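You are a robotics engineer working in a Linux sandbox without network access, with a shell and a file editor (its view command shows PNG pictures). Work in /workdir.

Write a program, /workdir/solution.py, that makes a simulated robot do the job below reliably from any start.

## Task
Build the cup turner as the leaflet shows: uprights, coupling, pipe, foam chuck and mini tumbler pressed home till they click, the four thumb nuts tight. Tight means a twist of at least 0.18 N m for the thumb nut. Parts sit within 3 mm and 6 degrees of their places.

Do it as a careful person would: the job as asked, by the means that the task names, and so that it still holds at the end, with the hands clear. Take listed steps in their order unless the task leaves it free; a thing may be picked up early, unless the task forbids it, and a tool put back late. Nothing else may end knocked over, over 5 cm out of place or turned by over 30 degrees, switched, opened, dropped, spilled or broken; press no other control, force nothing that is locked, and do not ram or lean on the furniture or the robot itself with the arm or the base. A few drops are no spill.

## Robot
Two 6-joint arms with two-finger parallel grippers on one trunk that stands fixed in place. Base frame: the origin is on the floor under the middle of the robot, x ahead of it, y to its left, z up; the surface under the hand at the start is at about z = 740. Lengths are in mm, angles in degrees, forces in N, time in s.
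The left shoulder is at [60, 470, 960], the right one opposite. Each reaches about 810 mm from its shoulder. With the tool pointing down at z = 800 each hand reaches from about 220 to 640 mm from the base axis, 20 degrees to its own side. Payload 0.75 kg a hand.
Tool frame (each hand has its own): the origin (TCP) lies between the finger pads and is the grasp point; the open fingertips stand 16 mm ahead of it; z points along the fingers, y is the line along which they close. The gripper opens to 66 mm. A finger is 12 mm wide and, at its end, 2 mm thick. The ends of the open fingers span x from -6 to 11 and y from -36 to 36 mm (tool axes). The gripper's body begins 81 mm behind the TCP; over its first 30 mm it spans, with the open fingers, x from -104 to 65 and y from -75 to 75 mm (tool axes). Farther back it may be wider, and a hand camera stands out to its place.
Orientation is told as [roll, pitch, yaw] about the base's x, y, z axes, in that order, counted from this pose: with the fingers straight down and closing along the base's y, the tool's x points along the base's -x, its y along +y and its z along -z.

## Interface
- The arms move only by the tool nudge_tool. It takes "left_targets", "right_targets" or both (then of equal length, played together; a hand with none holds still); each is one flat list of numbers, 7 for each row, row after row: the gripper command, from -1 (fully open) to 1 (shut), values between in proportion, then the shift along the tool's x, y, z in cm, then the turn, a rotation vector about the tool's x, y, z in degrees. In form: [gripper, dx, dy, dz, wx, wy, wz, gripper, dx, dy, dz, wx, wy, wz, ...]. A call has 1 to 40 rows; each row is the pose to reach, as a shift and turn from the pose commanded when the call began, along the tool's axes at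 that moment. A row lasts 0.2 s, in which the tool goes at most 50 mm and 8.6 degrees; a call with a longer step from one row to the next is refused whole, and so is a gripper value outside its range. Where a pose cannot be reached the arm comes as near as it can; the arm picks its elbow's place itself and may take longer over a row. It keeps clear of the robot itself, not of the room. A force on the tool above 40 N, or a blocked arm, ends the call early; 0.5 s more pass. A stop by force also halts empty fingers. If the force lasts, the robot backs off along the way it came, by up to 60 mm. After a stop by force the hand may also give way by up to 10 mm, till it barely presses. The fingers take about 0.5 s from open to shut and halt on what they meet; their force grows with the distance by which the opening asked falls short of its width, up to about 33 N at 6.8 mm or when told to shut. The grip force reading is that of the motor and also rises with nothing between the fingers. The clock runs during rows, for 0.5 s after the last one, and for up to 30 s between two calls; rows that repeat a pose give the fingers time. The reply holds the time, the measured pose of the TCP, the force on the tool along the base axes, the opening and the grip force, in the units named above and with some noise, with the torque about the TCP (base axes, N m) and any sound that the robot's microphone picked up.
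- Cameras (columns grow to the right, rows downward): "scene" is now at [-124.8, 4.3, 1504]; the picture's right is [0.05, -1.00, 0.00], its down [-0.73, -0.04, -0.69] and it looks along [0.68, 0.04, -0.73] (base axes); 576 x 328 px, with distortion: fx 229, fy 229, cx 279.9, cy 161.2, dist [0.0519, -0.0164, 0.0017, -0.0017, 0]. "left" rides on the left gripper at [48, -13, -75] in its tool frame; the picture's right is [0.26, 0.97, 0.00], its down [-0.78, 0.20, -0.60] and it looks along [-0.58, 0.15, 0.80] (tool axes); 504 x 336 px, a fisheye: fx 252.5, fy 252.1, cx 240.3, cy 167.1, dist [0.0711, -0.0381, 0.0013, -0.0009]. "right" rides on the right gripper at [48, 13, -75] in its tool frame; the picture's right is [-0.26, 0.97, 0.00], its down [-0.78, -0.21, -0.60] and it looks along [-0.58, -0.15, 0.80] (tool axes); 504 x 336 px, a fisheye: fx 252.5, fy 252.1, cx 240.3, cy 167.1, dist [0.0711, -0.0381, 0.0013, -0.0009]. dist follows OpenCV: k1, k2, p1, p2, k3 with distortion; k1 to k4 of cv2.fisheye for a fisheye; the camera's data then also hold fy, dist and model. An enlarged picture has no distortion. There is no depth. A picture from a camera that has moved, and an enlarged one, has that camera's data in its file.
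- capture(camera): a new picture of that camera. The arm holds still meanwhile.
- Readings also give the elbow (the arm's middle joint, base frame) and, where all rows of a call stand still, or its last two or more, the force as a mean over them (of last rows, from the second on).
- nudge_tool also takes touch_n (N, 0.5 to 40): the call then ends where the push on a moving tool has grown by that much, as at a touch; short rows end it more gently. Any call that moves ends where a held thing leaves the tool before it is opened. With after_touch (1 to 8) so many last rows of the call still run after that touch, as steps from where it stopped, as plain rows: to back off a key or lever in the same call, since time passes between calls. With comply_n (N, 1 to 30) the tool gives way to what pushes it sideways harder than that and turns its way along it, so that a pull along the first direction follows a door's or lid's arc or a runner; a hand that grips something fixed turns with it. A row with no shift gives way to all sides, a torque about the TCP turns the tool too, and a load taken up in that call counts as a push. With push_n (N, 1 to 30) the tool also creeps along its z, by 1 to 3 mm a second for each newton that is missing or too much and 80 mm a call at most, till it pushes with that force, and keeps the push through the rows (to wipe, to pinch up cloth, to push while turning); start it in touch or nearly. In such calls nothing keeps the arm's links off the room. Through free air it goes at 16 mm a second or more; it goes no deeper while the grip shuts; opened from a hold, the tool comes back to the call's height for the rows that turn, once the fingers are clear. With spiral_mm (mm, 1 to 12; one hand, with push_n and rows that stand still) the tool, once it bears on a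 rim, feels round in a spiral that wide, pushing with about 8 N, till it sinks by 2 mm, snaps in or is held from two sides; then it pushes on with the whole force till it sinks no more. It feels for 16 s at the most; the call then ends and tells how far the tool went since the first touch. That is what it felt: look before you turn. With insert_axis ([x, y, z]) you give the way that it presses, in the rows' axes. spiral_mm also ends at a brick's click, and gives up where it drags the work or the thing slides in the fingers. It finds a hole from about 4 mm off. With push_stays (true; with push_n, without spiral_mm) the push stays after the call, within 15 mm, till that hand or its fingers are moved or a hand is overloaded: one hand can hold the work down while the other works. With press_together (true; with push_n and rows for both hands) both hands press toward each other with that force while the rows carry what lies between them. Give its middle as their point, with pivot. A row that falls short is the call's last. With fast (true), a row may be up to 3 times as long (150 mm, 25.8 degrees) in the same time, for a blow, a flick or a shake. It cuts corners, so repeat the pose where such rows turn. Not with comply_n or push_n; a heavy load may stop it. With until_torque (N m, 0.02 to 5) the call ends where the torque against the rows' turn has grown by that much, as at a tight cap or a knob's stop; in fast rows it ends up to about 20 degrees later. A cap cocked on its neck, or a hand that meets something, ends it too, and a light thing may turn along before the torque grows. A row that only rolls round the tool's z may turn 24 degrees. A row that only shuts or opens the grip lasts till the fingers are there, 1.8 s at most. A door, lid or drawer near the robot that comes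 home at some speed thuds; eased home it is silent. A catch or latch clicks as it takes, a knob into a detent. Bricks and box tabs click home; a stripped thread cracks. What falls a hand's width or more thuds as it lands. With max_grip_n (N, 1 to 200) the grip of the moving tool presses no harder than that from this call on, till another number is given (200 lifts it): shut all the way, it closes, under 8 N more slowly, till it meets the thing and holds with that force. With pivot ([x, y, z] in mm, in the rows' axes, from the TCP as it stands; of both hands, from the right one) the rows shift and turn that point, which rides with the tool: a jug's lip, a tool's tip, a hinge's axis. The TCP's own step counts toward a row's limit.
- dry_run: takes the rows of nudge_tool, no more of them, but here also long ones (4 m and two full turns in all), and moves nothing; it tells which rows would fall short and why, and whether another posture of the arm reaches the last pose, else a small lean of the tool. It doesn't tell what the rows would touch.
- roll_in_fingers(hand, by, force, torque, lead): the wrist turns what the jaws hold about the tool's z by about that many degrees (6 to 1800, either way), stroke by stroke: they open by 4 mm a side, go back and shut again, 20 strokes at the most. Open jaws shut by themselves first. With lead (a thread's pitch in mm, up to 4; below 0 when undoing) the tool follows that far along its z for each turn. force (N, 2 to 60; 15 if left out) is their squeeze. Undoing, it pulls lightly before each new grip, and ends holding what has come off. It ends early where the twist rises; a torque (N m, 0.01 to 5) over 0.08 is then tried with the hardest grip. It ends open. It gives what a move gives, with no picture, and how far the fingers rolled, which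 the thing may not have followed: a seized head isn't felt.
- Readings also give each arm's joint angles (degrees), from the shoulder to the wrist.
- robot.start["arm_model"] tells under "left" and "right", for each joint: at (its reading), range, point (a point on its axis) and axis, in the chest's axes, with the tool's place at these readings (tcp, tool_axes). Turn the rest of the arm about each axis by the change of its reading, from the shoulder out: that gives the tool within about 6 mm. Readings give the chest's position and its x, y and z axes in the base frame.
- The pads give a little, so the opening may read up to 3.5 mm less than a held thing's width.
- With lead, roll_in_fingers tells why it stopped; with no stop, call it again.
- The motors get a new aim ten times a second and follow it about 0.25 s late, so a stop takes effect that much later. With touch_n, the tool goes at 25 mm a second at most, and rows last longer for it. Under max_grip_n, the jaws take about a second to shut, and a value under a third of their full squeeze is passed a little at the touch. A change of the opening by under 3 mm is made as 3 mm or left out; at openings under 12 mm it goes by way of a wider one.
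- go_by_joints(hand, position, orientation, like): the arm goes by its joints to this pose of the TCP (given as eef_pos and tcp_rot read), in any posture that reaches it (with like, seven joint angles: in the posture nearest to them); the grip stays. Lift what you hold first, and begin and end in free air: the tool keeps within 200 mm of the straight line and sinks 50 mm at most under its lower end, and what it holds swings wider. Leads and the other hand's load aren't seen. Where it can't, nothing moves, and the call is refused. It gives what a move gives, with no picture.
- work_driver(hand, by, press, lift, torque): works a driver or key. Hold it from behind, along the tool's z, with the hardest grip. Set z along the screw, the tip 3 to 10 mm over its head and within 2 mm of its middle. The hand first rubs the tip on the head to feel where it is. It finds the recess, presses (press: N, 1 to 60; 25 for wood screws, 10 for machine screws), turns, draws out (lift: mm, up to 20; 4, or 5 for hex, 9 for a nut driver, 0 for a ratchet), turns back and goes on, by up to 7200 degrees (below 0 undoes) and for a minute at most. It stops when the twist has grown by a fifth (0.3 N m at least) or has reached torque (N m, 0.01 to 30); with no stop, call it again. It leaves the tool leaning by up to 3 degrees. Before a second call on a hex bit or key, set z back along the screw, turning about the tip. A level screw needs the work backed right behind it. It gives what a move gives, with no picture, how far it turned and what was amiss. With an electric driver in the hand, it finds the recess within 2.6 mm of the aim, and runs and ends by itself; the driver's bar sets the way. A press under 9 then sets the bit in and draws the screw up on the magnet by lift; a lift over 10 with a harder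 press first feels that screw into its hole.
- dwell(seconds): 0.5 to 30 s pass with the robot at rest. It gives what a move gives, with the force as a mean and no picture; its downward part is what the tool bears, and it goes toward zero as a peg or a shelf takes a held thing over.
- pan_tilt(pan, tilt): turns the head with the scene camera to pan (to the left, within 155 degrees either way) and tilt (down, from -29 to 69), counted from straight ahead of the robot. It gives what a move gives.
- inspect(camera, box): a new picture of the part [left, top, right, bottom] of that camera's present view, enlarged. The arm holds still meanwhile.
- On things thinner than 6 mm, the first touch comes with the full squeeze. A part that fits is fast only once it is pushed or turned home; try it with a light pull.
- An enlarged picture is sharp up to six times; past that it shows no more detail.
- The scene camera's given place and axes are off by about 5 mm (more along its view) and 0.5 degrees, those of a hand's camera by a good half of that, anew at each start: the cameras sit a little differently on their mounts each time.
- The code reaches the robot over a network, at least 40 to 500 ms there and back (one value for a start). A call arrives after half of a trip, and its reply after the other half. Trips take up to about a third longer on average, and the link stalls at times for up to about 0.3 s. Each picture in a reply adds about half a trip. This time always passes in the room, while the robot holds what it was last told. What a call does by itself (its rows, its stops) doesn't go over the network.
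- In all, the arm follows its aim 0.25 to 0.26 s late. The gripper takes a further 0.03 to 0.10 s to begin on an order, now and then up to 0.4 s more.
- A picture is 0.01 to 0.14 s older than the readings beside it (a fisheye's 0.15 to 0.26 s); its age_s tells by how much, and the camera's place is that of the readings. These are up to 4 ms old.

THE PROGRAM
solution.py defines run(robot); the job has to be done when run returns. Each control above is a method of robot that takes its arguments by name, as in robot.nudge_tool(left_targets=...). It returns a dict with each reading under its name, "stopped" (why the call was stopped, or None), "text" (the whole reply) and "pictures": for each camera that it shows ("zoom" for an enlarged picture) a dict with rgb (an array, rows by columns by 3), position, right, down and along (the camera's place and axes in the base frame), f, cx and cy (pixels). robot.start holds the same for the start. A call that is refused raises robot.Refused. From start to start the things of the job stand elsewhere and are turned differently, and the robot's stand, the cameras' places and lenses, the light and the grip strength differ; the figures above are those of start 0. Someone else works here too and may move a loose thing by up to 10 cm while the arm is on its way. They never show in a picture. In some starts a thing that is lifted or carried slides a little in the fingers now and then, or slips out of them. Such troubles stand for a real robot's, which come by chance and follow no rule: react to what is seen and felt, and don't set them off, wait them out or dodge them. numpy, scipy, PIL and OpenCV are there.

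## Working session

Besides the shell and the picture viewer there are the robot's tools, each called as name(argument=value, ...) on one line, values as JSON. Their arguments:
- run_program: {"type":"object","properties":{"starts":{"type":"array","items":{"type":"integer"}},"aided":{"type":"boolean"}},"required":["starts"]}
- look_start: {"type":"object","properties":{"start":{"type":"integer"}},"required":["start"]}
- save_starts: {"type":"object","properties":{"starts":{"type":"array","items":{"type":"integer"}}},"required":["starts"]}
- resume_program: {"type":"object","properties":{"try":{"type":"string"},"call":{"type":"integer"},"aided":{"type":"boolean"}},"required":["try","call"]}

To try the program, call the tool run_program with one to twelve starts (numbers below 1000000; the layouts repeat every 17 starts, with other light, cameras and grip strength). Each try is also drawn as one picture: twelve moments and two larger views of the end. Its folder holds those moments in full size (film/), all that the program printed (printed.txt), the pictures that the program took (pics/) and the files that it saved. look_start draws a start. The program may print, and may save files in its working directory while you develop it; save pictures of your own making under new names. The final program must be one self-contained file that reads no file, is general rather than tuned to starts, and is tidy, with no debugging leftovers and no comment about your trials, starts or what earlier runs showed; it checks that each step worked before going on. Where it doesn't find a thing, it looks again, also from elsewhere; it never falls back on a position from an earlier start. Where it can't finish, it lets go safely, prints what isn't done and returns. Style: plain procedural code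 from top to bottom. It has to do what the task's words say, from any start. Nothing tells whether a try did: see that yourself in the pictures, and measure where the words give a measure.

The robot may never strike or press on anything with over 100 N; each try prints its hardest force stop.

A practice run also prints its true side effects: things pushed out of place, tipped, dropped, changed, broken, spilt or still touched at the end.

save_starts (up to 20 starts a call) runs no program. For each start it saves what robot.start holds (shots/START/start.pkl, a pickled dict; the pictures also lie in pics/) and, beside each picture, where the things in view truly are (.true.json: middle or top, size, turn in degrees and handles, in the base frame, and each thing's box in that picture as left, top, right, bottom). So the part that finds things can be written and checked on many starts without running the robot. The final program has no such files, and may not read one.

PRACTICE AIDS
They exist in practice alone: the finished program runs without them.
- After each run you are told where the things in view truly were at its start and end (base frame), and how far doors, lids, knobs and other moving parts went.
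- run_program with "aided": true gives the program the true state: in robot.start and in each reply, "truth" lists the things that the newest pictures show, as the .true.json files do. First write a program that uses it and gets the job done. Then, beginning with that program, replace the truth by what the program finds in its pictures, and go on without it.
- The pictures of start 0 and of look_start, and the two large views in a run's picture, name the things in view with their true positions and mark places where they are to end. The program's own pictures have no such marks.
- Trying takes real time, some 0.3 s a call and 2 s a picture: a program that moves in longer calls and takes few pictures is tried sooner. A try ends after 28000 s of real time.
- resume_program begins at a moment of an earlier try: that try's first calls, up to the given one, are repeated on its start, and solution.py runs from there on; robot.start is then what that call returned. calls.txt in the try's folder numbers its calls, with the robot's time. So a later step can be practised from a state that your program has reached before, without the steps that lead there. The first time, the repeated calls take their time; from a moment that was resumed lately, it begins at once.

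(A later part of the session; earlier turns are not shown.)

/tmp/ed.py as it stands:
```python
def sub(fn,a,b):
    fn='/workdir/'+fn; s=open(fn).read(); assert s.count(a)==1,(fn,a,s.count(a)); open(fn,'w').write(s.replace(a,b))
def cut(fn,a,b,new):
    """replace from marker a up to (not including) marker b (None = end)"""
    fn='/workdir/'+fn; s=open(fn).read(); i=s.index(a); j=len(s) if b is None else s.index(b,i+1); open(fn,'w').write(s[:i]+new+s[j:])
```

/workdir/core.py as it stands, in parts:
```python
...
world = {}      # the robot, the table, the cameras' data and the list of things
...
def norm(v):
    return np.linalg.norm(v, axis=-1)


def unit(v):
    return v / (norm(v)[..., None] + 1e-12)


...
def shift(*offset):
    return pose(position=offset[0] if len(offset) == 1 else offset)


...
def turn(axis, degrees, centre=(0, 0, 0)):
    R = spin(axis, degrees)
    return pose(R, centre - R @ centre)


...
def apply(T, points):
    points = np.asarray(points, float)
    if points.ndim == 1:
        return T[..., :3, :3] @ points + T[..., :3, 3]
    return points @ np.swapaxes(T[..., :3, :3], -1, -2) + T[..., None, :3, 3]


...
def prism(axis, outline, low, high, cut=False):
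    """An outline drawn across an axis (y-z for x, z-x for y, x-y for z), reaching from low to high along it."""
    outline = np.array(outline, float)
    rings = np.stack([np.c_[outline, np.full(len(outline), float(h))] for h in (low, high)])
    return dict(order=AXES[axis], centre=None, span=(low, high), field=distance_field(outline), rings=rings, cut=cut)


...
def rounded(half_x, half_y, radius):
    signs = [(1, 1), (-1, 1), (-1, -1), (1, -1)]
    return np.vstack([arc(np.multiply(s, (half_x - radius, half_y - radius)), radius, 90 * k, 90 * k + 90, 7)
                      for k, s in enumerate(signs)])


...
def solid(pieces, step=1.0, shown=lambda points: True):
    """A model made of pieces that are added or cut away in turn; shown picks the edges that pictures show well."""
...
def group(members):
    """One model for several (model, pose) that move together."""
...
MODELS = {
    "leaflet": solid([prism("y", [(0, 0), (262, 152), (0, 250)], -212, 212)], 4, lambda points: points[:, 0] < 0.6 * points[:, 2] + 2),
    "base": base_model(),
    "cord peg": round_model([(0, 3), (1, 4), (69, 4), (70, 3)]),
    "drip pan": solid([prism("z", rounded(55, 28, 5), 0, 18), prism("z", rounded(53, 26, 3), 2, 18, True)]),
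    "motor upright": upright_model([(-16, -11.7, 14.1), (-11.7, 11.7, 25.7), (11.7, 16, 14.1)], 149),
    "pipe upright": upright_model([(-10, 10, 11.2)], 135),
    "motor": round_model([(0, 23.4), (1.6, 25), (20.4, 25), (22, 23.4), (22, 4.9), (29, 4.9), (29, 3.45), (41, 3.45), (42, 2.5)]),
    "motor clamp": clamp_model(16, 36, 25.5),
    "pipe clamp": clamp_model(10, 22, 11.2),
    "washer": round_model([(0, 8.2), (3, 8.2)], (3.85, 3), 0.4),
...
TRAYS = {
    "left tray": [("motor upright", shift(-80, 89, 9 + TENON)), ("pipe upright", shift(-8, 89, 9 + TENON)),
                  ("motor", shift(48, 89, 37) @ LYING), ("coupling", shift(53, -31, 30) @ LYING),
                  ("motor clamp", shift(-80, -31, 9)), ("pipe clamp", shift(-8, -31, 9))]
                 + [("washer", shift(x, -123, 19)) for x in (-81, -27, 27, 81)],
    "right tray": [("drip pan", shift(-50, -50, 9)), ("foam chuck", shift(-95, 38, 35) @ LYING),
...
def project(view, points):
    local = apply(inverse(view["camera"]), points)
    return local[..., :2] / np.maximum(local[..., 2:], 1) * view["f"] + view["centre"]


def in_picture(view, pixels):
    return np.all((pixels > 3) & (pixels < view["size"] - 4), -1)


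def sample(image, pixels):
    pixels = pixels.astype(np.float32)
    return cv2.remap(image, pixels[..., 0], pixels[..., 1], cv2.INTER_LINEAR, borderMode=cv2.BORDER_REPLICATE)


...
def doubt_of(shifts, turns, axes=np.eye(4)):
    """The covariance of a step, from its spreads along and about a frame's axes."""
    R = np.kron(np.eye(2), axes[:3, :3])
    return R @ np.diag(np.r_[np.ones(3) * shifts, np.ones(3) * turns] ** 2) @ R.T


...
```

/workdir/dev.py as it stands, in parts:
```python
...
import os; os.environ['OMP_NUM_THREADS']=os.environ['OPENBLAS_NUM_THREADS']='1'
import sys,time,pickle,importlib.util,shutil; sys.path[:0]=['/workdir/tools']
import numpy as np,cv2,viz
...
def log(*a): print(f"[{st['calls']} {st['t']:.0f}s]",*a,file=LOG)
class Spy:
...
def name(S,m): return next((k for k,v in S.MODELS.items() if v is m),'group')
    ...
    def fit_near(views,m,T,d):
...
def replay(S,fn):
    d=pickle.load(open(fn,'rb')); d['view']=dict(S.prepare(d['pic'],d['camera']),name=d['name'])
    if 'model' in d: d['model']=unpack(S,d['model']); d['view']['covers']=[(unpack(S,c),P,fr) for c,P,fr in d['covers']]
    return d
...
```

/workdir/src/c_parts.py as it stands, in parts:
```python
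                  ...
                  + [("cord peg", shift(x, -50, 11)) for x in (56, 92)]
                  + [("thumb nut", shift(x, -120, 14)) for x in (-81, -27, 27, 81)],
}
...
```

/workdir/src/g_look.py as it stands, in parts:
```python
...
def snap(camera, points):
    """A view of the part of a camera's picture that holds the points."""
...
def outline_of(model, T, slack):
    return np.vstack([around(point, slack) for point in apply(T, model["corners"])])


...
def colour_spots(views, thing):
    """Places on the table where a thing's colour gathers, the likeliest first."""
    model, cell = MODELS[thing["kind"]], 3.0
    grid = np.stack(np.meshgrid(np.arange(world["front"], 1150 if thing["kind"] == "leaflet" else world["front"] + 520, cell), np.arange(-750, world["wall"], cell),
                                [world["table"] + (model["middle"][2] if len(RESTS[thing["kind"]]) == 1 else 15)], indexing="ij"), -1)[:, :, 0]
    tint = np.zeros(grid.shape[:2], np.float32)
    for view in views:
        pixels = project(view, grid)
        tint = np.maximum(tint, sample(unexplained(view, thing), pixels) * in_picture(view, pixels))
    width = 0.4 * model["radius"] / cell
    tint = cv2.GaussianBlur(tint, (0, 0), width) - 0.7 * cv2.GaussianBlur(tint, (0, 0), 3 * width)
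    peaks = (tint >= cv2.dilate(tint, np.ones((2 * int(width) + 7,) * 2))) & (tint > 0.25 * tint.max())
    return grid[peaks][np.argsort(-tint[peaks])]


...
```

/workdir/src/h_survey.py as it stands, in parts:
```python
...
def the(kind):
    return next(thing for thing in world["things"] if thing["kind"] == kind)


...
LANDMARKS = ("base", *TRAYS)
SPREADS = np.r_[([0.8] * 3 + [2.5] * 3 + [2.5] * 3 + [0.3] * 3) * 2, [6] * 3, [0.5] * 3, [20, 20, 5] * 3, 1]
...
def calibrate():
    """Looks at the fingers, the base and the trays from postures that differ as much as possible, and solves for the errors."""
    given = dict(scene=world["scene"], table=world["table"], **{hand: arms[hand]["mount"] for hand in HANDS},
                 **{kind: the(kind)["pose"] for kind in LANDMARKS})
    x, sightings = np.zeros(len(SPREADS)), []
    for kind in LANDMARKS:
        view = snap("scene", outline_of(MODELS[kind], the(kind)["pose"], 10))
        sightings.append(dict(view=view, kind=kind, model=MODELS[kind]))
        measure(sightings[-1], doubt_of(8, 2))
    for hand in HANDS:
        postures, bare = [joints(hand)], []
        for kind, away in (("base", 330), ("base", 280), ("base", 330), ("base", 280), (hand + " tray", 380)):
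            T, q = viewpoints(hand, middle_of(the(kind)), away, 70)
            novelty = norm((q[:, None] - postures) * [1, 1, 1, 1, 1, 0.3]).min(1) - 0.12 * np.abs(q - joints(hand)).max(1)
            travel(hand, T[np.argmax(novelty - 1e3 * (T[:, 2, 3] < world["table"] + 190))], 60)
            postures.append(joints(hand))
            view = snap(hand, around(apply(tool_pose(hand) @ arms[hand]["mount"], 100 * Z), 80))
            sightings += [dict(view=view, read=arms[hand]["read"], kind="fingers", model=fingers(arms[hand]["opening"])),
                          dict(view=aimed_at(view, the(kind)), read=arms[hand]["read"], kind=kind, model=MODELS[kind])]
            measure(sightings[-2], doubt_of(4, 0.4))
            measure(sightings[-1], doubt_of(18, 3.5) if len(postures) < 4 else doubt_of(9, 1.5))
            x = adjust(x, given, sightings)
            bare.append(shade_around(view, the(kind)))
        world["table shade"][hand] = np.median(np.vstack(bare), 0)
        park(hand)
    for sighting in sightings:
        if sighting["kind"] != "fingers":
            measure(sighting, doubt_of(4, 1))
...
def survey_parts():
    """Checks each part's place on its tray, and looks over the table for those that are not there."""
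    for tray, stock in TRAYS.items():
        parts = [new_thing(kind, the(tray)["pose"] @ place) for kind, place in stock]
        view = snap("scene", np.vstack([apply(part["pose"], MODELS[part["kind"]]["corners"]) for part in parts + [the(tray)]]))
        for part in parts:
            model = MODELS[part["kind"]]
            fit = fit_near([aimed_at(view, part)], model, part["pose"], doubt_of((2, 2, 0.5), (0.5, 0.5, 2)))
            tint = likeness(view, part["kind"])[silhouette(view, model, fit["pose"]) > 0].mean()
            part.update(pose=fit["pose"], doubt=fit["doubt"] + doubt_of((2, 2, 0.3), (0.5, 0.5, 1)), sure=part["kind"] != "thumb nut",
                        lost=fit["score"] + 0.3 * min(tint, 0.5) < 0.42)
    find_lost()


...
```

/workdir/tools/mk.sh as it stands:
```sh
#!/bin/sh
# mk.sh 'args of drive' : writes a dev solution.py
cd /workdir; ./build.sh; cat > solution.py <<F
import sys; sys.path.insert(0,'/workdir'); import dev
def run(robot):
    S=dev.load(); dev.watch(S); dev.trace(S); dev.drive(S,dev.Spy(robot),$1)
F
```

View /tmp/m.png

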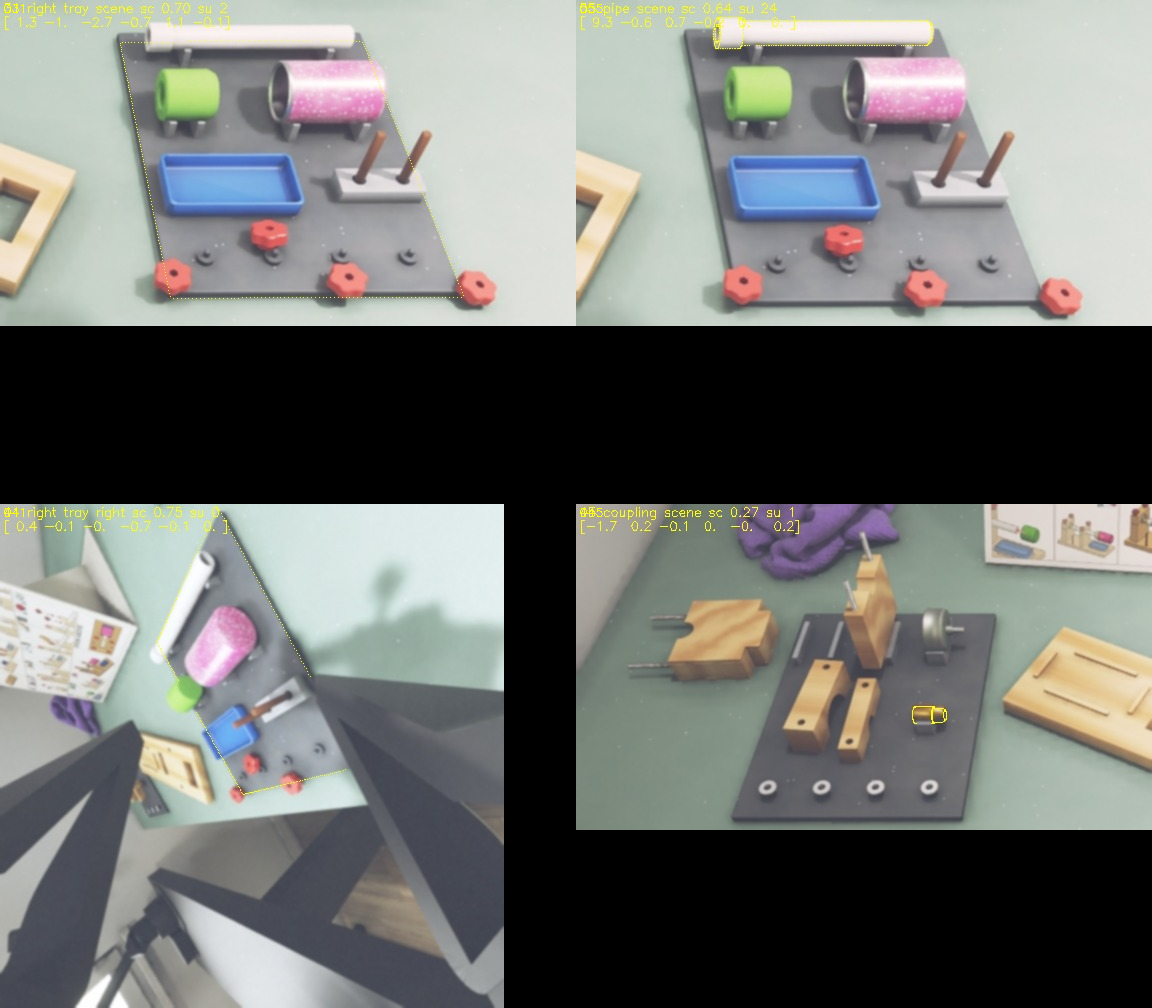

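```bash
cd /workdir; cat > /tmp/t1.py <<'E'
import sys; sys.path[:0]=['/workdir']
import dev,glob,pickle,re,core as S,numpy as np
from core import *
items=[]
for st in (19,22,24,30):
    L=open(f'runs/033_start{st}/log.txt').read()
    for m in re.finditer(r'#(\d+) (left|right) tray (\w+) sc',L): items.append((st,int(m[1]),m[2],m[3]))
def mk(hx,hy,bottom,h=9):
    return solid([prism("z", rounded(hx, hy, 2), 0, h)],3,lambda p:(p[:,2]>h-1)|(bottom&(p[:,2]<.5)))
V=[(115,150,False),(115,150,True),(115,152,True),(115,154,True),(115,156,True),(115,154,False)]
M=[mk(*v) for v in V]; print(V)
for st,n,side,cam in items:
    if n<29: continue
    d=dev.replay(S,f'runs/033_start{st}/ov/{n:03d}.pkl'); out=[]
    for m in M:
        f=fit_near([d['view']],m,d['T'],doubt_of((6,6,1),(.3,.3,1))); out.append('%.2f %s'%(f['score'],(f['pose'][:2,3]-d['T'][:2,3]).round().astype(int).tolist()))
    print(st,side,cam,d['T'][:2,3].round(),*out,sep=' | ')
E
python /tmp/t1.py
```

```text
[(115, 150, False), (115, 150, True), (115, 152, True), (115, 154, True), (115, 156, True), (115, 154, False)]
19 | right | right | [ 443. -251.] | 0.72 [-1, -1] | 0.68 [-1, -1] | 0.70 [0, 0] | 0.62 [2, 0] | 0.58 [4, 0] | 0.62 [2, -1]
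19 | left | scene | [426. 411.] | 0.64 [1, 1] | 0.72 [0, 1] | 0.69 [2, 1] | 0.66 [4, 1] | 0.65 [6, 1] | 0.56 [-1, 0]
19 | right | scene | [ 444. -243.] | 0.77 [-1, 0] | 0.61 [0, 0] | 0.69 [2, 0] | 0.65 [4, 0] | 0.59 [6, 0] | 0.84 [-1, 0]
19 | left | left | [431. 403.] | 0.81 [0, 0] | 0.71 [0, 0] | 0.68 [1, 0] | 0.66 [4, 0] | 0.68 [6, 0] | 0.76 [4, 0]
19 | right | right | [ 442. -253.] | 0.74 [0, 0] | 0.70 [0, 0] | 0.70 [1, 2] | 0.58 [-3, 1] | 0.58 [-5, 1] | 0.63 [3, 0]
22 | left | scene | [542. 454.] | 0.69 [-1, 2] | 0.72 [4, 2] | 0.67 [6, 2] | 0.66 [8, 2] | 0.65 [10, 2] | 0.68 [2, 2]
22 | right | scene | [ 550. -202.] | 0.73 [-2, 0] | 0.73 [-1, 0] | 0.75 [1, 0] | 0.77 [2, 0] | 0.73 [5, 0] | 0.80 [2, 0]
22 | left | left | [544. 462.] | 0.75 [0, 0] | 0.78 [1, 0] | 0.74 [3, 0] | 0.73 [5, 0] | 0.75 [7, 0] | 0.71 [0, 0]
22 | right | right | [ 541. -199.] | 0.49 [0, 0] | 0.40 [1, 1] | 0.39 [4, 1] | 0.41 [5, 0] | 0.39 [6, 0] | 0.48 [4, -1]
24 | left | scene | [558. 323.] | 0.87 [0, 0] | 0.86 [0, 0] | 0.83 [2, 0] | 0.79 [3, 0] | 0.78 [5, 0] | 0.82 [-3, 0]
24 | right | scene | [ 555. -341.] | 0.64 [6, 0] | 0.66 [7, 0] | 0.69 [9, 0] | 0.72 [12, 1] | 0.72 [12, 0] | 0.75 [11, 1]
24 | left | left | [547. 314.] | 0.71 [0, 0] | 0.70 [0, -1] | 0.59 [-2, -1] | 0.60 [4, -1] | 0.58 [-6, -1] | 0.60 [4, 0]
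24 | right | right | [ 535. -357.] | 0.71 [0, 0] | 0.65 [0, 0] | 0.67 [1, 2] | 0.58 [-2, 1] | 0.57 [-5, 1] | 0.61 [-2, 1]
30 | right | right | [ 590. -208.] | 0.60 [8, 0] | 0.57 [8, 0] | 0.47 [7, 1] | 0.45 [4, 1] | 0.45 [2, 1] | 0.44 [4, 0]
30 | left | scene | [602. 463.] | 0.68 [1, 1] | 0.66 [1, 1] | 0.63 [3, 1] | 0.61 [5, 1] | 0.61 [7, 1] | 0.64 [-1, 1]
30 | right | scene | [ 600. -207.] | 0.78 [2, -1] | 0.60 [8, 0] | 0.66 [11, 0] | 0.65 [12, 0] | 0.68 [14, 0] | 0.82 [12, 0]
30 | left | left | [592. 466.] | 0.67 [0, 0] | 0.63 [2, 0] | 0.60 [2, 0] | 0.61 [7, 0] | 0.59 [6, 0] | 0.66 [7, 0]
30 | right | right | [ 598. -208.] | 0.66 [0, 0] | 0.63 [1, 0] | 0.55 [-2, 0] | 0.54 [-4, 0] | 0.54 [-6, 0] | 0.54 [-4, 0]
```

```bash
cd /workdir; cat > /tmp/t1.py <<'E'
import sys; sys.path[:0]=['/workdir']
import dev,glob,pickle,re,core as S,numpy as np,viz,cv2
from core import *
for side,kinds in (('right',('drip pan','cord peg','pipe','tumbler')),('left',('washer','pipe upright','pipe clamp'))):
  G=group([(MODELS[k],T) for k,T in TRAYS[side+' tray'] if k in kinds])
  for st in (19,22,24,30):
    L=open(f'runs/033_start{st}/log.txt').read()
    for cam in ('scene',side):
      n=int(list(re.finditer(r'#(\d+) %s tray %s sc'%(side,cam),L))[-1][1])
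      d=dev.replay(S,f'runs/033_start{st}/ov/{n:03d}.pkl'); v=d['view']
      f=fit_near([v],G,d['T'],doubt_of((6,6,1),(.3,.3,1))); T=f['pose']; out=[]
      for ax,sg,nom in ((1,-1,150),(1,1,150),(0,-1,115),(0,1,115)):
        offs=np.arange(-12,12.1,.5); t=np.linspace(-100,100,100); val=[]
        for o in offs:
            P=np.zeros((100,3)); P[:,ax]=sg*(nom+o); P[:,1-ax]=t; P[:,2]=9
            px=project(v,apply(T,P)); ok=in_picture(v,px)
            if ok.sum()<10: val.append(0); continue
            dd=unit(px[-1]-px[0]); nn=np.array([dd[1],-dd[0]])
            val.append(np.median(norm(sample(v['slopes'][0],px[ok][None])[0]*nn[0]+sample(v['slopes'][1],px[ok][None])[0]*nn[1]))/v['grain'])
        val=np.array(val); pk=[i for i in range(1,len(val)-1) if val[i]>=val[i-1] and val[i]>val[i+1] and val[i]>2]
        out.append(' '.join('%.1f(%.0f)'%(nom+offs[i],val[i]) for i in sorted(pk,key=lambda i:-val[i])[:2]).ljust(20))
      print(side,st,cam.ljust(5),'%.2f'%f['score'],*out,sep=' | ')
E
python /tmp/t1.py
```

```text
right | 19 | scene | 0.59 | 151.0(17) 155.5(16)  | 153.5(14) 158.0(4)   | 116.0(12) 113.5(11)  | 114.0(14) 111.0(4)  
right | 19 | right | 0.63 | 152.0(10) 147.0(3)   | 149.0(11) 155.0(3)   | 115.0(13) 105.0(3)   | 114.0(13) 119.0(9)  
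right | 22 | scene | 0.58 | 151.0(47) 156.5(41)  | 157.0(17) 151.5(3)   | 115.5(31) 113.0(17)  | 114.0(27) 111.0(8)  
right | 22 | right | 0.39 | 152.0(10) 154.5(4)   |                      | 119.0(7) 114.5(5)    | 118.5(13) 115.0(11) 
right | 24 | scene | 0.64 | 153.0(49) 158.0(45)  | 157.5(18) 153.0(4)   | 115.5(30) 118.5(26)  | 115.0(21) 113.0(6)  
right | 24 | right | 0.64 | 151.5(9) 146.5(3)    | 150.0(11) 156.0(3)   | 115.0(17) 126.5(4)   | 118.5(14) 113.5(14) 
right | 30 | scene | 0.60 | 158.5(35) 153.5(35)  | 160.0(29) 155.0(5)   | 117.5(23) 115.0(16)  | 115.0(23) 117.5(5)  
right | 30 | right | 0.56 | 153.5(10) 148.0(2)   | 147.0(10)            | 115.0(12) 109.5(3)   | 116.5(5) 112.5(4)   
left | 19 | scene | 0.71 | 151.0(9) 156.5(8)    | 149.5(5) 147.0(3)    | 120.0(13) 116.0(4)   | 118.0(14) 115.0(11) 
left | 19 | left  | 0.75 | 150.5(21) 154.0(19)  | 150.5(12) 148.5(12)  | 106.5(12) 105.5(10)  | 114.0(15) 110.0(4)  
left | 22 | scene | 0.73 | 156.0(25) 150.5(25)  | 145.0(9) 147.5(9)    | 113.0(9) 115.0(6)    | 118.5(36) 115.0(35) 
left | 22 | left  | 0.57 | 151.0(18) 155.5(18)  | 149.0(9) 144.5(8)    | 118.0(3) 117.0(3)    | 114.5(11) 109.0(3)  
left | 24 | scene | 0.73 | 158.5(18) 151.0(17)  | 147.5(21) 143.0(6)   | 114.5(16) 112.0(6)   | 117.5(23) 115.0(20) 
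left | 24 | left  | 0.68 | 151.5(5) 146.5(2)    | 148.5(7)             | 118.0(10) 113.5(9)   | 113.5(8)            
left | 30 | scene | 0.71 | 156.5(13) 151.5(13)  | 148.5(10) 145.5(4)   | 114.5(3)             | 119.0(14) 115.0(13) 
left | 30 | left  | 0.76 | 154.5(9) 150.0(8)    | 149.5(5) 143.5(5)    | 114.0(14) 105.5(4)   | 116.5(13) 113.0(9)  
```

```bash
cd /workdir; cat > /tmp/e1.py <<'E'
from ed import *
sub('src/c_parts.py','''[("thumb nut", shift(x, -120, 14)) for''','''[("thumb nut", shift(x, -120, 14) @ turn(Z, 90)) for''')
sub('src/g_look.py','''np.arange(-750, world["wall"], cell)''','''np.arange(-1300, 0, cell) + world["wall"]''')
sub('src/h_survey.py','''    x, sightings = np.zeros(len(SPREADS)), []
    for kind in LANDMARKS:
        view = snap("scene", outline_of(MODELS[kind], the(kind)["pose"], 10))
        sightings.append(dict(view=view, kind=kind, model=MODELS[kind]))
''','''    models = {kind: group([(MODELS[part], T) for part, T in [(kind, np.eye(4)), *TRAYS.get(kind, ())] if part != "thumb nut"]) for kind in LANDMARKS}
    x, sightings = np.zeros(len(SPREADS)), []
    for kind in LANDMARKS:
        view = snap("scene", outline_of(models[kind], the(kind)["pose"], 10))
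        sightings.append(dict(view=view, kind=kind, model=models[kind]))
''')
sub('src/h_survey.py','''kind=kind, model=MODELS[kind])]
            measure''','''kind=kind, model=models[kind])]
            measure''')
sub('src/h_survey.py','''lost=fit["score"] + 0.3 * min(tint, 0.5) < 0.42)''','''lost=fit["score"] + 0.3 * min(tint, 0.5) < (0.23 if part["kind"] == "coupling" else 0.42))''')
sub('dev.py','''nm='base+' if m['members'][0][0] is S.MODELS['base'] else 'fingers\'''','''nm=name(S,m['members'][0][0]).replace('group','fingers')+'+\'''')
E
PYTHONPATH=/tmp python /tmp/e1.py; tools/mk.sh 'last=3'; grep -n "fingers'" dev.py | cut -c1-200
```

```text
42:        if nm=='group': nm=name(S,m['members'][0][0]).replace('group','fingers')+'+'
```

run_program(starts=[19,22,24,30])

```text
start 19: the program ran to its end; ended at 450 s after 222 calls; force stops 2, the hardest at 43 N; side effects: none; picture: runs/034_start19/film.png
truly, at the start (base frame, mm): turner base middle [455.0, 74.0, 753.0], turned 14.0 degrees; motor clamp middle [393.0, 484.0, 767.0], turned -86.0 degrees; thick washer middle [301.0, 478.0, 760.0], turned 94.0 degrees; thick washer middle [305.0, 424.0, 760.0], turned 94.0 degrees; pipe clamp middle [398.0, 412.0, 760.0], turned -86.0 degrees; thick washer middle [309.0, 370.0, 760.0], turned 94.0 degrees; thick washer middle [313.0, 317.0, 760.0], turned 94.0 degrees; gear motor middle [523.0, 343.0, 777.0], turned -177.0 degrees; drip pan middle [397.0, -200.0, 758.0], turned -90.0 degrees; cord peg middle [397.0, -306.0, 786.0], turned 90.0 degrees; cord peg middle [397.0, -342.0, 786.0], turned 90.0 degrees; motor upright middle [513.0, 492.0, 823.0], turned -86.0 degrees; thumb nut middle [327.0, -169.0, 762.0], turned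 90.0 degrees; thumb nut middle [335.0, -234.0, 759.0], turned -80.0 degrees; pipe upright middle [518.0, 420.0, 816.0], turned -86.0 degrees; thumb nut middle [327.0, -277.0, 762.0], turned 90.0 degrees
truly, at the end (base frame, mm): turner base middle [347.0, 61.0, 753.0], turned -40.0 degrees; motor clamp middle [393.0, 484.0, 767.0], turned -86.0 degrees; thick washer middle [301.0, 478.0, 760.0], turned 94.0 degrees; thick washer middle [305.0, 424.0, 760.0], turned 94.0 degrees; pipe clamp middle [398.0, 412.0, 760.0], turned -86.0 degrees; thick washer middle [309.0, 370.0, 760.0], turned 94.0 degrees; thick washer middle [313.0, 317.0, 760.0], turned 94.0 degrees; gear motor middle [523.0, 343.0, 777.0], turned -177.0 degrees; drip pan middle [397.0, -200.0, 758.0], turned -90.0 degrees; cord peg middle [397.0, -306.0, 786.0], turned 90.0 degrees; cord peg middle [397.0, -342.0, 786.0], turned 90.0 degrees; motor upright middle [513.0, 492.0, 823.0], turned -86.0 degrees; thumb nut middle [327.0, -169.0, 762.0], turned 90.0 degrees; thumb nut middle [335.0, -234.0, 759.0], turned -80.0 degrees; pipe upright middle [518.0, 420.0, 816.0], turned -86.0 degrees; thumb nut middle [327.0, -277.0, 762.0], turned 90.0 degrees
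[59 130s] Setback: the move was stopped: stopped in row 18 (left hand): the force on the tool passed its limit at 40 N (the readings are from after the stop); the commanded pose is now the measured one.
[66 144s] Setback: the base is not where it was.
[82 173s] Setback: something is in the hand's way.
[94 198s] Setback: something is in the hand's way.
[105 221s] Setback: something is in the hand's way.
[105 221s] FAILED seat 0 cord peg it failed 5 times
[112 232s] Setback: something is in the hand's way.
[123 254s] Setback: something is in the hand's way.
[134 277s] Setback: something is in the hand's way.
[147 304s] Setback: something is in the hand's way.
[159 328s] Setback: something is in the hand's way.
[159 328s] FAILED seat 1 cord peg it failed 5 times
[170 346s] Setback: something is in the hand's way.
[181 369s] Setback: something is in the hand's way.
[194 394s] Setback: something is in the hand's way.
[205 416s] Setback: the move was stopped: stopped in row 4 (left hand): the force on the tool passed its limit at 43 N (the readings are from after the stop); the commanded pose is now the measured one.
[216 439s] Setback: something is in the hand's way.
[216 439s] FAILED seat 2 drip pan it failed 5 times
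END 222 449.8 owed 0 real 430 cpu 53

start 22: the program ran to its end; ended at 363 s after 205 calls; force stops 0; side effects: none; picture: runs/034_start22/film.png
truly, at the start (base frame, mm): turner base middle [532.0, 120.0, 753.0], turned -91.0 degrees; motor clamp middle [536.0, 542.0, 767.0], turned -176.0 degrees; thick washer middle [423.0, 541.0, 760.0], turned 90.0 degrees; thick washer middle [423.0, 487.0, 760.0], turned 90.0 degrees; pipe clamp middle [515.0, 468.0, 760.0], turned -90.0 degrees; thick washer middle [423.0, 433.0, 760.0], turned 90.0 degrees; thick washer middle [423.0, 379.0, 760.0], turned 90.0 degrees; gear motor middle [635.0, 391.0, 777.0], turned 179.0 degrees; drip pan middle [504.0, -145.0, 758.0], turned -94.0 degrees; cord peg middle [497.0, -251.0, 786.0], turned 86.0 degrees; cord peg middle [495.0, -286.0, 786.0], turned 86.0 degrees; motor upright middle [635.0, 540.0, 823.0], turned -90.0 degrees; thumb nut middle [411.0, -100.0, 757.0], turned -148.0 degrees; thumb nut middle [432.0, -163.0, 762.0], turned 86.0 degrees; pipe upright middle [635.0, 468.0, 816.0], turned -90.0 degrees; thumb nut middle [455.0, -316.0, 749.0], turned -82.0 degrees
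truly, at the end (base frame, mm): turner base middle [409.0, 103.0, 753.0], turned -89.0 degrees; motor clamp middle [536.0, 542.0, 767.0], turned -176.0 degrees; thick washer middle [423.0, 541.0, 760.0], turned 90.0 degrees; thick washer middle [423.0, 487.0, 760.0], turned 90.0 degrees; pipe clamp middle [515.0, 468.0, 760.0], turned -90.0 degrees; thick washer middle [423.0, 433.0, 760.0], turned 90.0 degrees; thick washer middle [423.0, 379.0, 760.0], turned 90.0 degrees; gear motor middle [635.0, 391.0, 777.0], turned 179.0 degrees; drip pan middle [409.0, 17.0, 770.0], turned -90.0 degrees; cord peg middle [457.0, 170.0, 781.0], turned 87.0 degrees; cord peg middle [361.0, 169.0, 781.0], turned -160.0 degrees; motor upright middle [635.0, 540.0, 823.0], turned -90.0 degrees; thumb nut middle [411.0, -100.0, 757.0], turned -148.0 degrees; thumb nut middle [432.0, -163.0, 762.0], turned 86.0 degrees; pipe upright middle [635.0, 468.0, 816.0], turned -90.0 degrees; thumb nut middle [455.0, -316.0, 749.0], turned -82.0 degrees
[49 99s] Setback: the base is not where it was.
[106 209s] Setback: the cord peg is not home.
[175 317s] Setback: the base is not where it was.
END 205 362.5 owed 0 real 432 cpu 74

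start 24: the program ran to its end; ended at 423 s after 216 calls; force stops 6, the hardest at 49 N; side effects: none; picture: runs/034_start24/film.png
truly, at the start (base frame, mm): turner base middle [527.0, -2.0, 753.0], turned 63.0 degrees; motor clamp middle [529.0, 363.0, 767.0], turned -95.0 degrees; thick washer middle [423.0, 391.0, 760.0], turned 90.0 degrees; thick washer middle [423.0, 337.0, 760.0], turned 90.0 degrees; pipe clamp middle [515.0, 318.0, 760.0], turned -90.0 degrees; thick washer middle [423.0, 283.0, 760.0], turned 90.0 degrees; thick washer middle [423.0, 229.0, 760.0], turned 90.0 degrees; gear motor middle [635.0, 241.0, 777.0], turned 179.0 degrees; drip pan middle [497.0, -300.0, 758.0], turned -90.0 degrees; cord peg middle [497.0, -406.0, 786.0], turned 90.0 degrees; cord peg middle [497.0, -442.0, 786.0], turned 90.0 degrees; motor upright middle [641.0, 524.0, 756.0], turned -130.0 degrees; thumb nut middle [402.0, -237.0, 757.0], turned -40.0 degrees; thumb nut middle [442.0, -321.0, 759.0], turned -162.0 degrees; pipe upright middle [635.0, 318.0, 816.0], turned -90.0 degrees; thumb nut middle [398.0, -372.0, 757.0], turned 3.0 degrees
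truly, at the end (base frame, mm): turner base middle [379.0, -26.0, 752.0], turned -55.0 degrees; motor clamp middle [529.0, 363.0, 767.0], turned -95.0 degrees; thick washer middle [423.0, 391.0, 760.0], turned 90.0 degrees; thick washer middle [423.0, 337.0, 760.0], turned 90.0 degrees; pipe clamp middle [515.0, 318.0, 760.0], turned -90.0 degrees; thick washer middle [423.0, 283.0, 760.0], turned 90.0 degrees; thick washer middle [423.0, 229.0, 760.0], turned 90.0 degrees; gear motor middle [635.0, 241.0, 777.0], turned 179.0 degrees; drip pan middle [497.0, -300.0, 758.0], turned -90.0 degrees; cord peg middle [497.0, -406.0, 786.0], turned 90.0 degrees; cord peg middle [497.0, -442.0, 786.0], turned 90.0 degrees; motor upright middle [641.0, 524.0, 756.0], turned -130.0 degrees; thumb nut middle [402.0, -237.0, 757.0], turned -40.0 degrees; thumb nut middle [442.0, -321.0, 759.0], turned -162.0 degrees; pipe upright middle [635.0, 318.0, 816.0], turned -90.0 degrees; thumb nut middle [398.0, -372.0, 757.0], turned 3.0 degrees
[63 152s] Setback: the base is not where it was.
[80 182s] Setback: the move was stopped: stopped in row 11 (left hand): the force on the tool passed its limit at 40 N (the readings are from after the stop); the commanded pose is now the measured one.
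[87 196s] Setback: the base is not where it was.
[103 223s] Setback: the move was stopped: stopped in row 6 (left hand): the force on the tool passed its limit at 49 N (the readings are from after the stop); the commanded pose is now the measured one.
[110 237s] Setback: the base is not where it was.
[110 237s] FAILED seat 0 cord peg it failed 5 times
[112 241s] Setback: the base was not found.
[129 267s] Setback: the move was stopped: stopped in row 6 (left hand): the force on the tool passed its limit at 44 N (the readings are from after the stop); the commanded pose is now the measured one.
[136 282s] Setback: the base is not where it was.
[153 310s] Setback: the move was stopped: stopped in row 7 (left hand): the force on the tool passed its limit at 41 N (the readings are from after the stop); the commanded pose is now the measured one.
[160 324s] Setback: the base is not where it was.
[160 324s] FAILED seat 1 cord peg it failed 5 times
[162 328s] Setback: the base was not found.
[179 355s] Setback: the move was stopped: stopped in row 6 (left hand): the force on the tool passed its limit at 40 N (the readings are from after the stop); the commanded pose is now the measured one.
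[186 369s] Setback: the base is not where it was.
[204 399s] Setback: the move was stopped: stopped in row 6 (left hand): the force on the tool passed its limit at 40 N (the readings are from after the stop); the commanded pose is now the measured one.
[211 413s] Setback: the base is not where it was.
[211 413s] FAILED seat 2 drip pan it failed 5 times
END 216 423.0 owed 0 real 431 cpu 63

start 30: the program ran to its end; ended at 341 s after 164 calls; force stops 0; side effects: none; picture: runs/034_start30/film.png
truly, at the start (base frame, mm): turner base middle [591.0, 186.0, 753.0], turned 148.0 degrees; motor clamp middle [576.0, 550.0, 767.0], turned -40.0 degrees; pipe clamp middle [565.0, 468.0, 760.0], turned -90.0 degrees; thick washer middle [473.0, 379.0, 760.0], turned 90.0 degrees; gear motor middle [685.0, 391.0, 777.0], turned 179.0 degrees; drip pan middle [550.0, -158.0, 758.0], turned -89.0 degrees; cord peg middle [551.0, -264.0, 786.0], turned 91.0 degrees; cord peg middle [551.0, -300.0, 786.0], turned 91.0 degrees; motor upright middle [685.0, 540.0, 823.0], turned -90.0 degrees; thumb nut middle [473.0, -57.0, 748.0], turned 154.0 degrees; thumb nut middle [410.0, -157.0, 748.0], turned 0.0 degrees; pipe upright middle [685.0, 468.0, 816.0], turned -90.0 degrees; thumb nut middle [481.0, -236.0, 762.0], turned 91.0 degrees; thumb nut middle [460.0, -286.0, 757.0], turned 152.0 degrees; brass coupling middle [565.0, 392.0, 770.0], turned 179.0 degrees; turner pipe middle [716.0, -204.0, 772.0], turned 0.0 degrees
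truly, at the end (base frame, mm): turner base middle [470.0, 143.0, 753.0], turned -95.0 degrees; motor clamp middle [576.0, 550.0, 767.0], turned -40.0 degrees; pipe clamp middle [565.0, 468.0, 760.0], turned -90.0 degrees; thick washer middle [473.0, 379.0, 760.0], turned 90.0 degrees; gear motor middle [685.0, 391.0, 777.0], turned 179.0 degrees; drip pan middle [461.0, 59.0, 770.0], turned -96.0 degrees; cord peg middle [523.0, 204.0, 781.0], turned -137.0 degrees; cord peg middle [428.0, 213.0, 781.0], turned -65.0 degrees; motor upright middle [685.0, 540.0, 823.0], turned -90.0 degrees; thumb nut middle [473.0, -57.0, 748.0], turned 154.0 degrees; thumb nut middle [410.0, -157.0, 748.0], turned 0.0 degrees; pipe upright middle [685.0, 468.0, 816.0], turned -90.0 degrees; thumb nut middle [481.0, -236.0, 762.0], turned 91.0 degrees; thumb nut middle [460.0, -286.0, 757.0], turned 152.0 degrees; brass coupling middle [565.0, 392.0, 770.0], turned 179.0 degrees; turner pipe middle [716.0, -204.0, 772.0], turned 0.0 degrees
END 164 341.4 owed 0 real 407 cpu 77
```

```bash
cd /workdir; sed -n '/SAVED 0/,$p' runs/034_start19/log.txt | cut -c1-190 | head -50; echo; sed -n '/SAVED 0/,$p' runs/034_start24/log.txt | cut -c1-190 | head -50
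```

```text
[47 91s] SAVED 0 real 132 cpu 25 {'real_nudge_tool': 54, 'n_nudge_tool': 15, 'real_pan_tilt': 1, 'n_pan_tilt': 1, 'real_capture': 1, 'n_capture': 1, 'real_inspect': 47, 'n_inspect': 30}
[47 91s] === SEAT 0 cord peg
[47 91s] station [312.   40.  740.4] base [453.8  70.1 740.4] 14
[49 111s]   #65 base+ left sc 0.73 su 1 [ 0.8 -0.6  0.9  0.1 -0.3  0.2] 0.3s
[51 115s]   settle 2 [-0.5  0.3 -0.8  0.3  0.1  0. ]
[57 124s]   settle 5 [-0.7  1.1 -0.3 -0.1  0.   0. ]
[58 125s]   shut tcp [437.7 115.5 768.1] F [ 0.3 -0.3 -0.1] M [0.15, 0.13, -0.02] w 34.2 g 32.6
[59 130s]   >> nudge_tool stopped in row 18 (left hand): the force on the tool passed its limit at 40 N (the readings are from after the stop); the commanded pose is now the measured one ['s
[59 130s] PRINT Setback: the move was stopped: stopped in row 18 (left hand): the force on the tool passed its limit at 40 N (the readings are from after the stop); the commanded pose is now
[62 134s]   >> nudge_tool stopped in row 4 (left hand): the held thing left the tool; the commanded pose is now the measured one ['stopped in row 4 (left hand): the held thing left the tool;
[64 139s] station [312.   40.  740.4] base [333.8  54.8 738. ] -58
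[66 144s]   #66 base+ left sc 0.08 su 3 [ 3.5  4.2  0.3 -0.   0.   0.3] 0.4s
[66 144s]   #67 base+ left sc 0.11 su 3 [7.6 8.2 0.1 0.  0.  6.8] 0.4s
[66 144s] PRINT Setback: the base is not where it was.
[70 151s]   #68 left tray scene sc 0.82 su 0 [-0.7  1.  -0.1  0.   0.   0.1] 0.3s
[71 151s]   #69 right tray scene sc 0.82 su 1 [-0.1  0.3  0.2 -0.1  0.  -0. ] 0.3s
[75 151s]   #70 search base scene sc 0.42 su 0 ov 0.44 [347.2  56.1 753.2] up [-0.0, 0.0, 1.0] 2.6s
[75 151s] station [312.   40.  740.4] base [347.2  56.1 740.2] 139
[77 164s]   #71 base+ left sc 0.45 su 2 [ 0.8  0.7 -1.1  0.2  0.3  0.4] 0.4s
[79 168s]   settle 2 [ 1.3 -0.9 -0.2 -0.1 -0.2  0.3]
[82 173s] PRINT Setback: something is in the hand's way.
[86 182s] station [312.   40.  740.4] base [348.   56.8 739.3] 140
[88 187s]   #72 base+ left sc 0.45 su 1 [-0.  -0.3 -1.2  0.2  0.2 -0. ] 0.4s
[91 193s]   settle 3 [ 1.1 -0.8  1.3 -0.2 -0.1  0.2]
[94 198s] PRINT Setback: something is in the hand's way.
[98 206s] station [312.   40.  740.4] base [347.9  56.6 739.2] 140
[100 211s]   #73 base+ left sc 0.47 su 1 [ 0.4 -0.3 -0.9  0.2  0.2 -0. ] 0.3s
[102 215s]   settle 2 [-1.4 -0.5  0.   0.2  0.1  0.3]
[105 221s] PRINT Setback: something is in the hand's way.
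[105 221s] PRINT FAILED seat 0 cord peg it failed 5 times
[108 225s] SAVED 1 real 229 cpu 37 {'real_nudge_tool': 125, 'n_nudge_tool': 65, 'real_pan_tilt': 1, 'n_pan_tilt': 1, 'real_capture': 1, 'n_capture': 1, 'real_inspect': 60, 'n_inspect': 41}
[108 225s] === SEAT 1 cord peg
[108 225s] station [312.   40.  740.4] base [348.2  56.3 739.5] 140
[110 228s]   #74 base+ left sc 0.48 su 1 [ 0.1  0.1 -0.9  0.2  0.2  0.2] 0.4s
[112 232s] PRINT Setback: something is in the hand's way.
[116 240s] station [312.   40.  740.4] base [348.3  56.5 739.5] 140
[118 245s]   #75 base+ left sc 0.47 su 1 [-0.2 -0.3 -1.1  0.2  0.2 -0.2] 0.2s
[120 249s]   settle 2 [ 0.6 -0.7  3.  -0.1 -0.2  0.2]
[123 254s] PRINT Setback: something is in the hand's way.
[127 263s] station [312.   40.  740.4] base [348.1  56.2 739.3] 140
[129 268s]   #76 base+ left sc 0.48 su 1 [ 0.3 -0.2 -1.2  0.2  0.2 -0. ] 0.3s
[131 272s]   settle 2 [ 1.4 -0.8  0.7 -0.1 -0.3  0. ]
[134 277s] PRINT Setback: something is in the hand's way.
[138 286s] station [312.   40.  740.4] base [348.3  56.  739.2] 140
[140 291s]   #77 base+ left sc 0.47 su 1 [ 0.1 -0.  -0.6  0.3  0.3  0.1] 0.5s
[144 298s]   settle 4 [ 0.2 -0.6  0.4  0.1 -0.2  0.1]
[147 304s] PRINT Setback: something is in the hand's way.
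[151 312s] station [312.   40.  740.4] base [348.4  56.1 739.8] 140
[153 316s]   #78 base+ left sc 0.46 su 1 [ 0.  -0.1 -0.9  0.2  0.3 -0. ] 0.5s
[156 322s]   settle 3 [ 0.5 -0.2  0.3  0.1  0.   0.5]

[51 106s] SAVED 0 real 155 cpu 31 {'real_nudge_tool': 67, 'n_nudge_tool': 16, 'real_pan_tilt': 2, 'n_pan_tilt': 1, 'real_capture': 1, 'n_capture': 1, 'real_inspect': 51, 'n_inspect': 33}
[51 106s] === SEAT 0 cord peg
[51 106s] station [428.   16.  739.2] base [523.8  -8.1 739.2] 62
[53 132s]   #68 base+ right sc 0.70 su 1 [-1.6  0.9 -0.3  0.3  0.1  0.2] 0.4s
[54 136s]   settle 1 [ 0.5  0.   1.1  0.  -0.1 -0.1]
[57 140s]   settle 2 [ 0.9  0.2  0.4  0.3 -0.2 -0. ]
[58 142s]   shut tcp [ 508.6 -137.3  765.9] F [-1.2 -1.1  0.1] M [0.16, -0.07, -0.01] w 34.0 g 33.0
[63 152s]   #69 base+ right sc 0.10 su 5 [-5.7  2.6 -0.5 -0.1 -0.1  0.3] 0.6s
[63 152s]   #70 base+ right sc 0.12 su 7 [-8.1 25.   0.4  0.   0.1  6.6] 0.8s
[63 152s] PRINT Setback: the base is not where it was.
[67 160s]   #71 left tray scene sc 0.94 su 3 [-0.8  0.2 -0.3 -0.1  0.1 -0. ] 0.2s
[68 160s]   #72 right tray scene sc 0.88 su 1 [-1.2 -0.1 -0.1  0.1  0.  -0.1] 0.2s
[72 160s]   #73 search base scene sc 0.76 su 0 ov 0.63 [453.1  32.9 753.5] up [0.0, 0.0, 1.0] 1.2s
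[72 160s] station [428.   16.  739.2] base [453.1  32.9 740.5] -18
[74 170s]   #74 base+ left sc 0.68 su 5 [ 2.  -0.  -0.6 -0.3 -0.7  0.2] 0.2s
[75 172s]   settle 1 [-0.8  0.2 -0.2 -0.   0.2  0. ]
[78 177s]   settle 2 [ 0.1  0.  -0.4  0.3  0.3 -0. ]
[79 179s]   shut tcp [354.3 116.3 763.5] F [ 0.3 -0.9  2.1] M [0.32, 0.26, 0.04] w 34.0 g 33.0
[80 182s]   >> nudge_tool stopped in row 11 (left hand): the force on the tool passed its limit at 40 N (the readings are from after the stop); the commanded pose is now the measured one ['s
[80 182s] PRINT Setback: the move was stopped: stopped in row 11 (left hand): the force on the tool passed its limit at 40 N (the readings are from after the stop); the commanded pose is now
[85 192s] station [428.   16.  739.2] base [379.3 -42.1 731.7] -58
[87 196s]   #75 base+ left sc 0.08 su 1 [ 2.5 -1.5 -0.1 -0.  -0.   0.3] 0.4s
[87 196s]   #76 base+ left sc 0.16 su 9 [24.4 10.1 -1.3  0.   0.   8.9] 0.3s
[87 196s] PRINT Setback: the base is not where it was.
[91 204s]   #77 left tray scene sc 0.95 su 3 [-0.8  0.2 -0.3 -0.1  0.1  0. ] 0.1s
[92 204s]   #78 right tray scene sc 0.87 su 1 [-1.2 -0.1 -0.1  0.1  0.  -0.1] 0.2s
[96 204s]   #79 search base scene sc 0.78 su 2 ov 0.66 [407.1 -21.6 754.9] up [0.0, 0.0, 1.0] 1.2s
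[96 204s] station [428.   16.  739.2] base [407.1 -21.6 741.9] -41
[98 213s]   #80 base+ left sc 0.64 su 2 [ 3.  -0.1 -0.7 -0.1 -0.2  0.3] 0.3s
[99 216s]   settle 1 [-0.6 -0.3 -1.4  0.1  0.2 -0. ]
[101 220s]   settle 1 [ 0.6 -0.3  0.  -0.4 -0.3 -0. ]
[102 221s]   shut tcp [348.9  93.7 765. ] F [ 1.  -1.2 -0.3] M [0.03, 0.01, 0.01] w 34.0 g 33.1
[103 223s]   >> nudge_tool stopped in row 6 (left hand): the force on the tool passed its limit at 49 N (the readings are from after the stop); the commanded pose is now the measured one ['s
[103 223s] PRINT Setback: the move was stopped: stopped in row 6 (left hand): the force on the tool passed its limit at 49 N (the readings are from after the stop); the commanded pose is now
[108 233s] station [428.   16.  739.2] base [356.7 -44.6 738.6] -67
[110 237s]   #81 base+ left sc 0.06 su 1 [ 1.8 -0.5 -0.2  0.  -0.  -0.4] 0.2s
[110 237s]   #82 base+ left sc 0.10 su 6 [22.4  6.8 -0.9  0.   0.   5.8] 0.3s
[110 237s] PRINT Setback: the base is not where it was.
[110 237s] PRINT FAILED seat 0 cord peg it failed 5 times
[112 241s] SAVED 1 real 249 cpu 44 {'real_nudge_tool': 130, 'n_nudge_tool': 59, 'real_pan_tilt': 2, 'n_pan_tilt': 1, 'real_capture': 1, 'n_capture': 1, 'real_inspect': 69, 'n_inspect': 51}
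[112 241s] === SEAT 1 cord peg
[112 241s] PRINT Setback: the base was not found.
[116 247s]   #83 left tray scene sc 0.95 su 3 [-0.8  0.2 -0.3 -0.1  0.1 -0. ] 0.1s
[117 247s]   #84 right tray scene sc 0.87 su 1 [-1.2 -0.1 -0.2  0.1  0.  -0.1] 0.3s
[121 247s]   #85 search base scene sc 0.79 su 1 ov 0.65 [388.6 -27.6 754.3] up [0.0, 0.0, 1.0] 1.0s
[121 247s] station [428.   16.  739.2] base [388.6 -27.7 741.3] -49
[123 256s]   #86 base+ left sc 0.68 su 1 [ 2.5  0.4 -0.5  0.2  0.1  0.5] 0.3s
[124 259s]   settle 1 [ 0.3 -1.2 -0.7 -0.1 -0.1  0.3]
[127 264s]   settle 2 [-0.6  0.8  0.   0.3  0.2 -0.1]
[128 265s]   shut tcp [345.4  96.5 766.3] F [-1.8  2.1 -0.2] M [0.05, -0.04, -0.02] w 34.0 g 32.8
```

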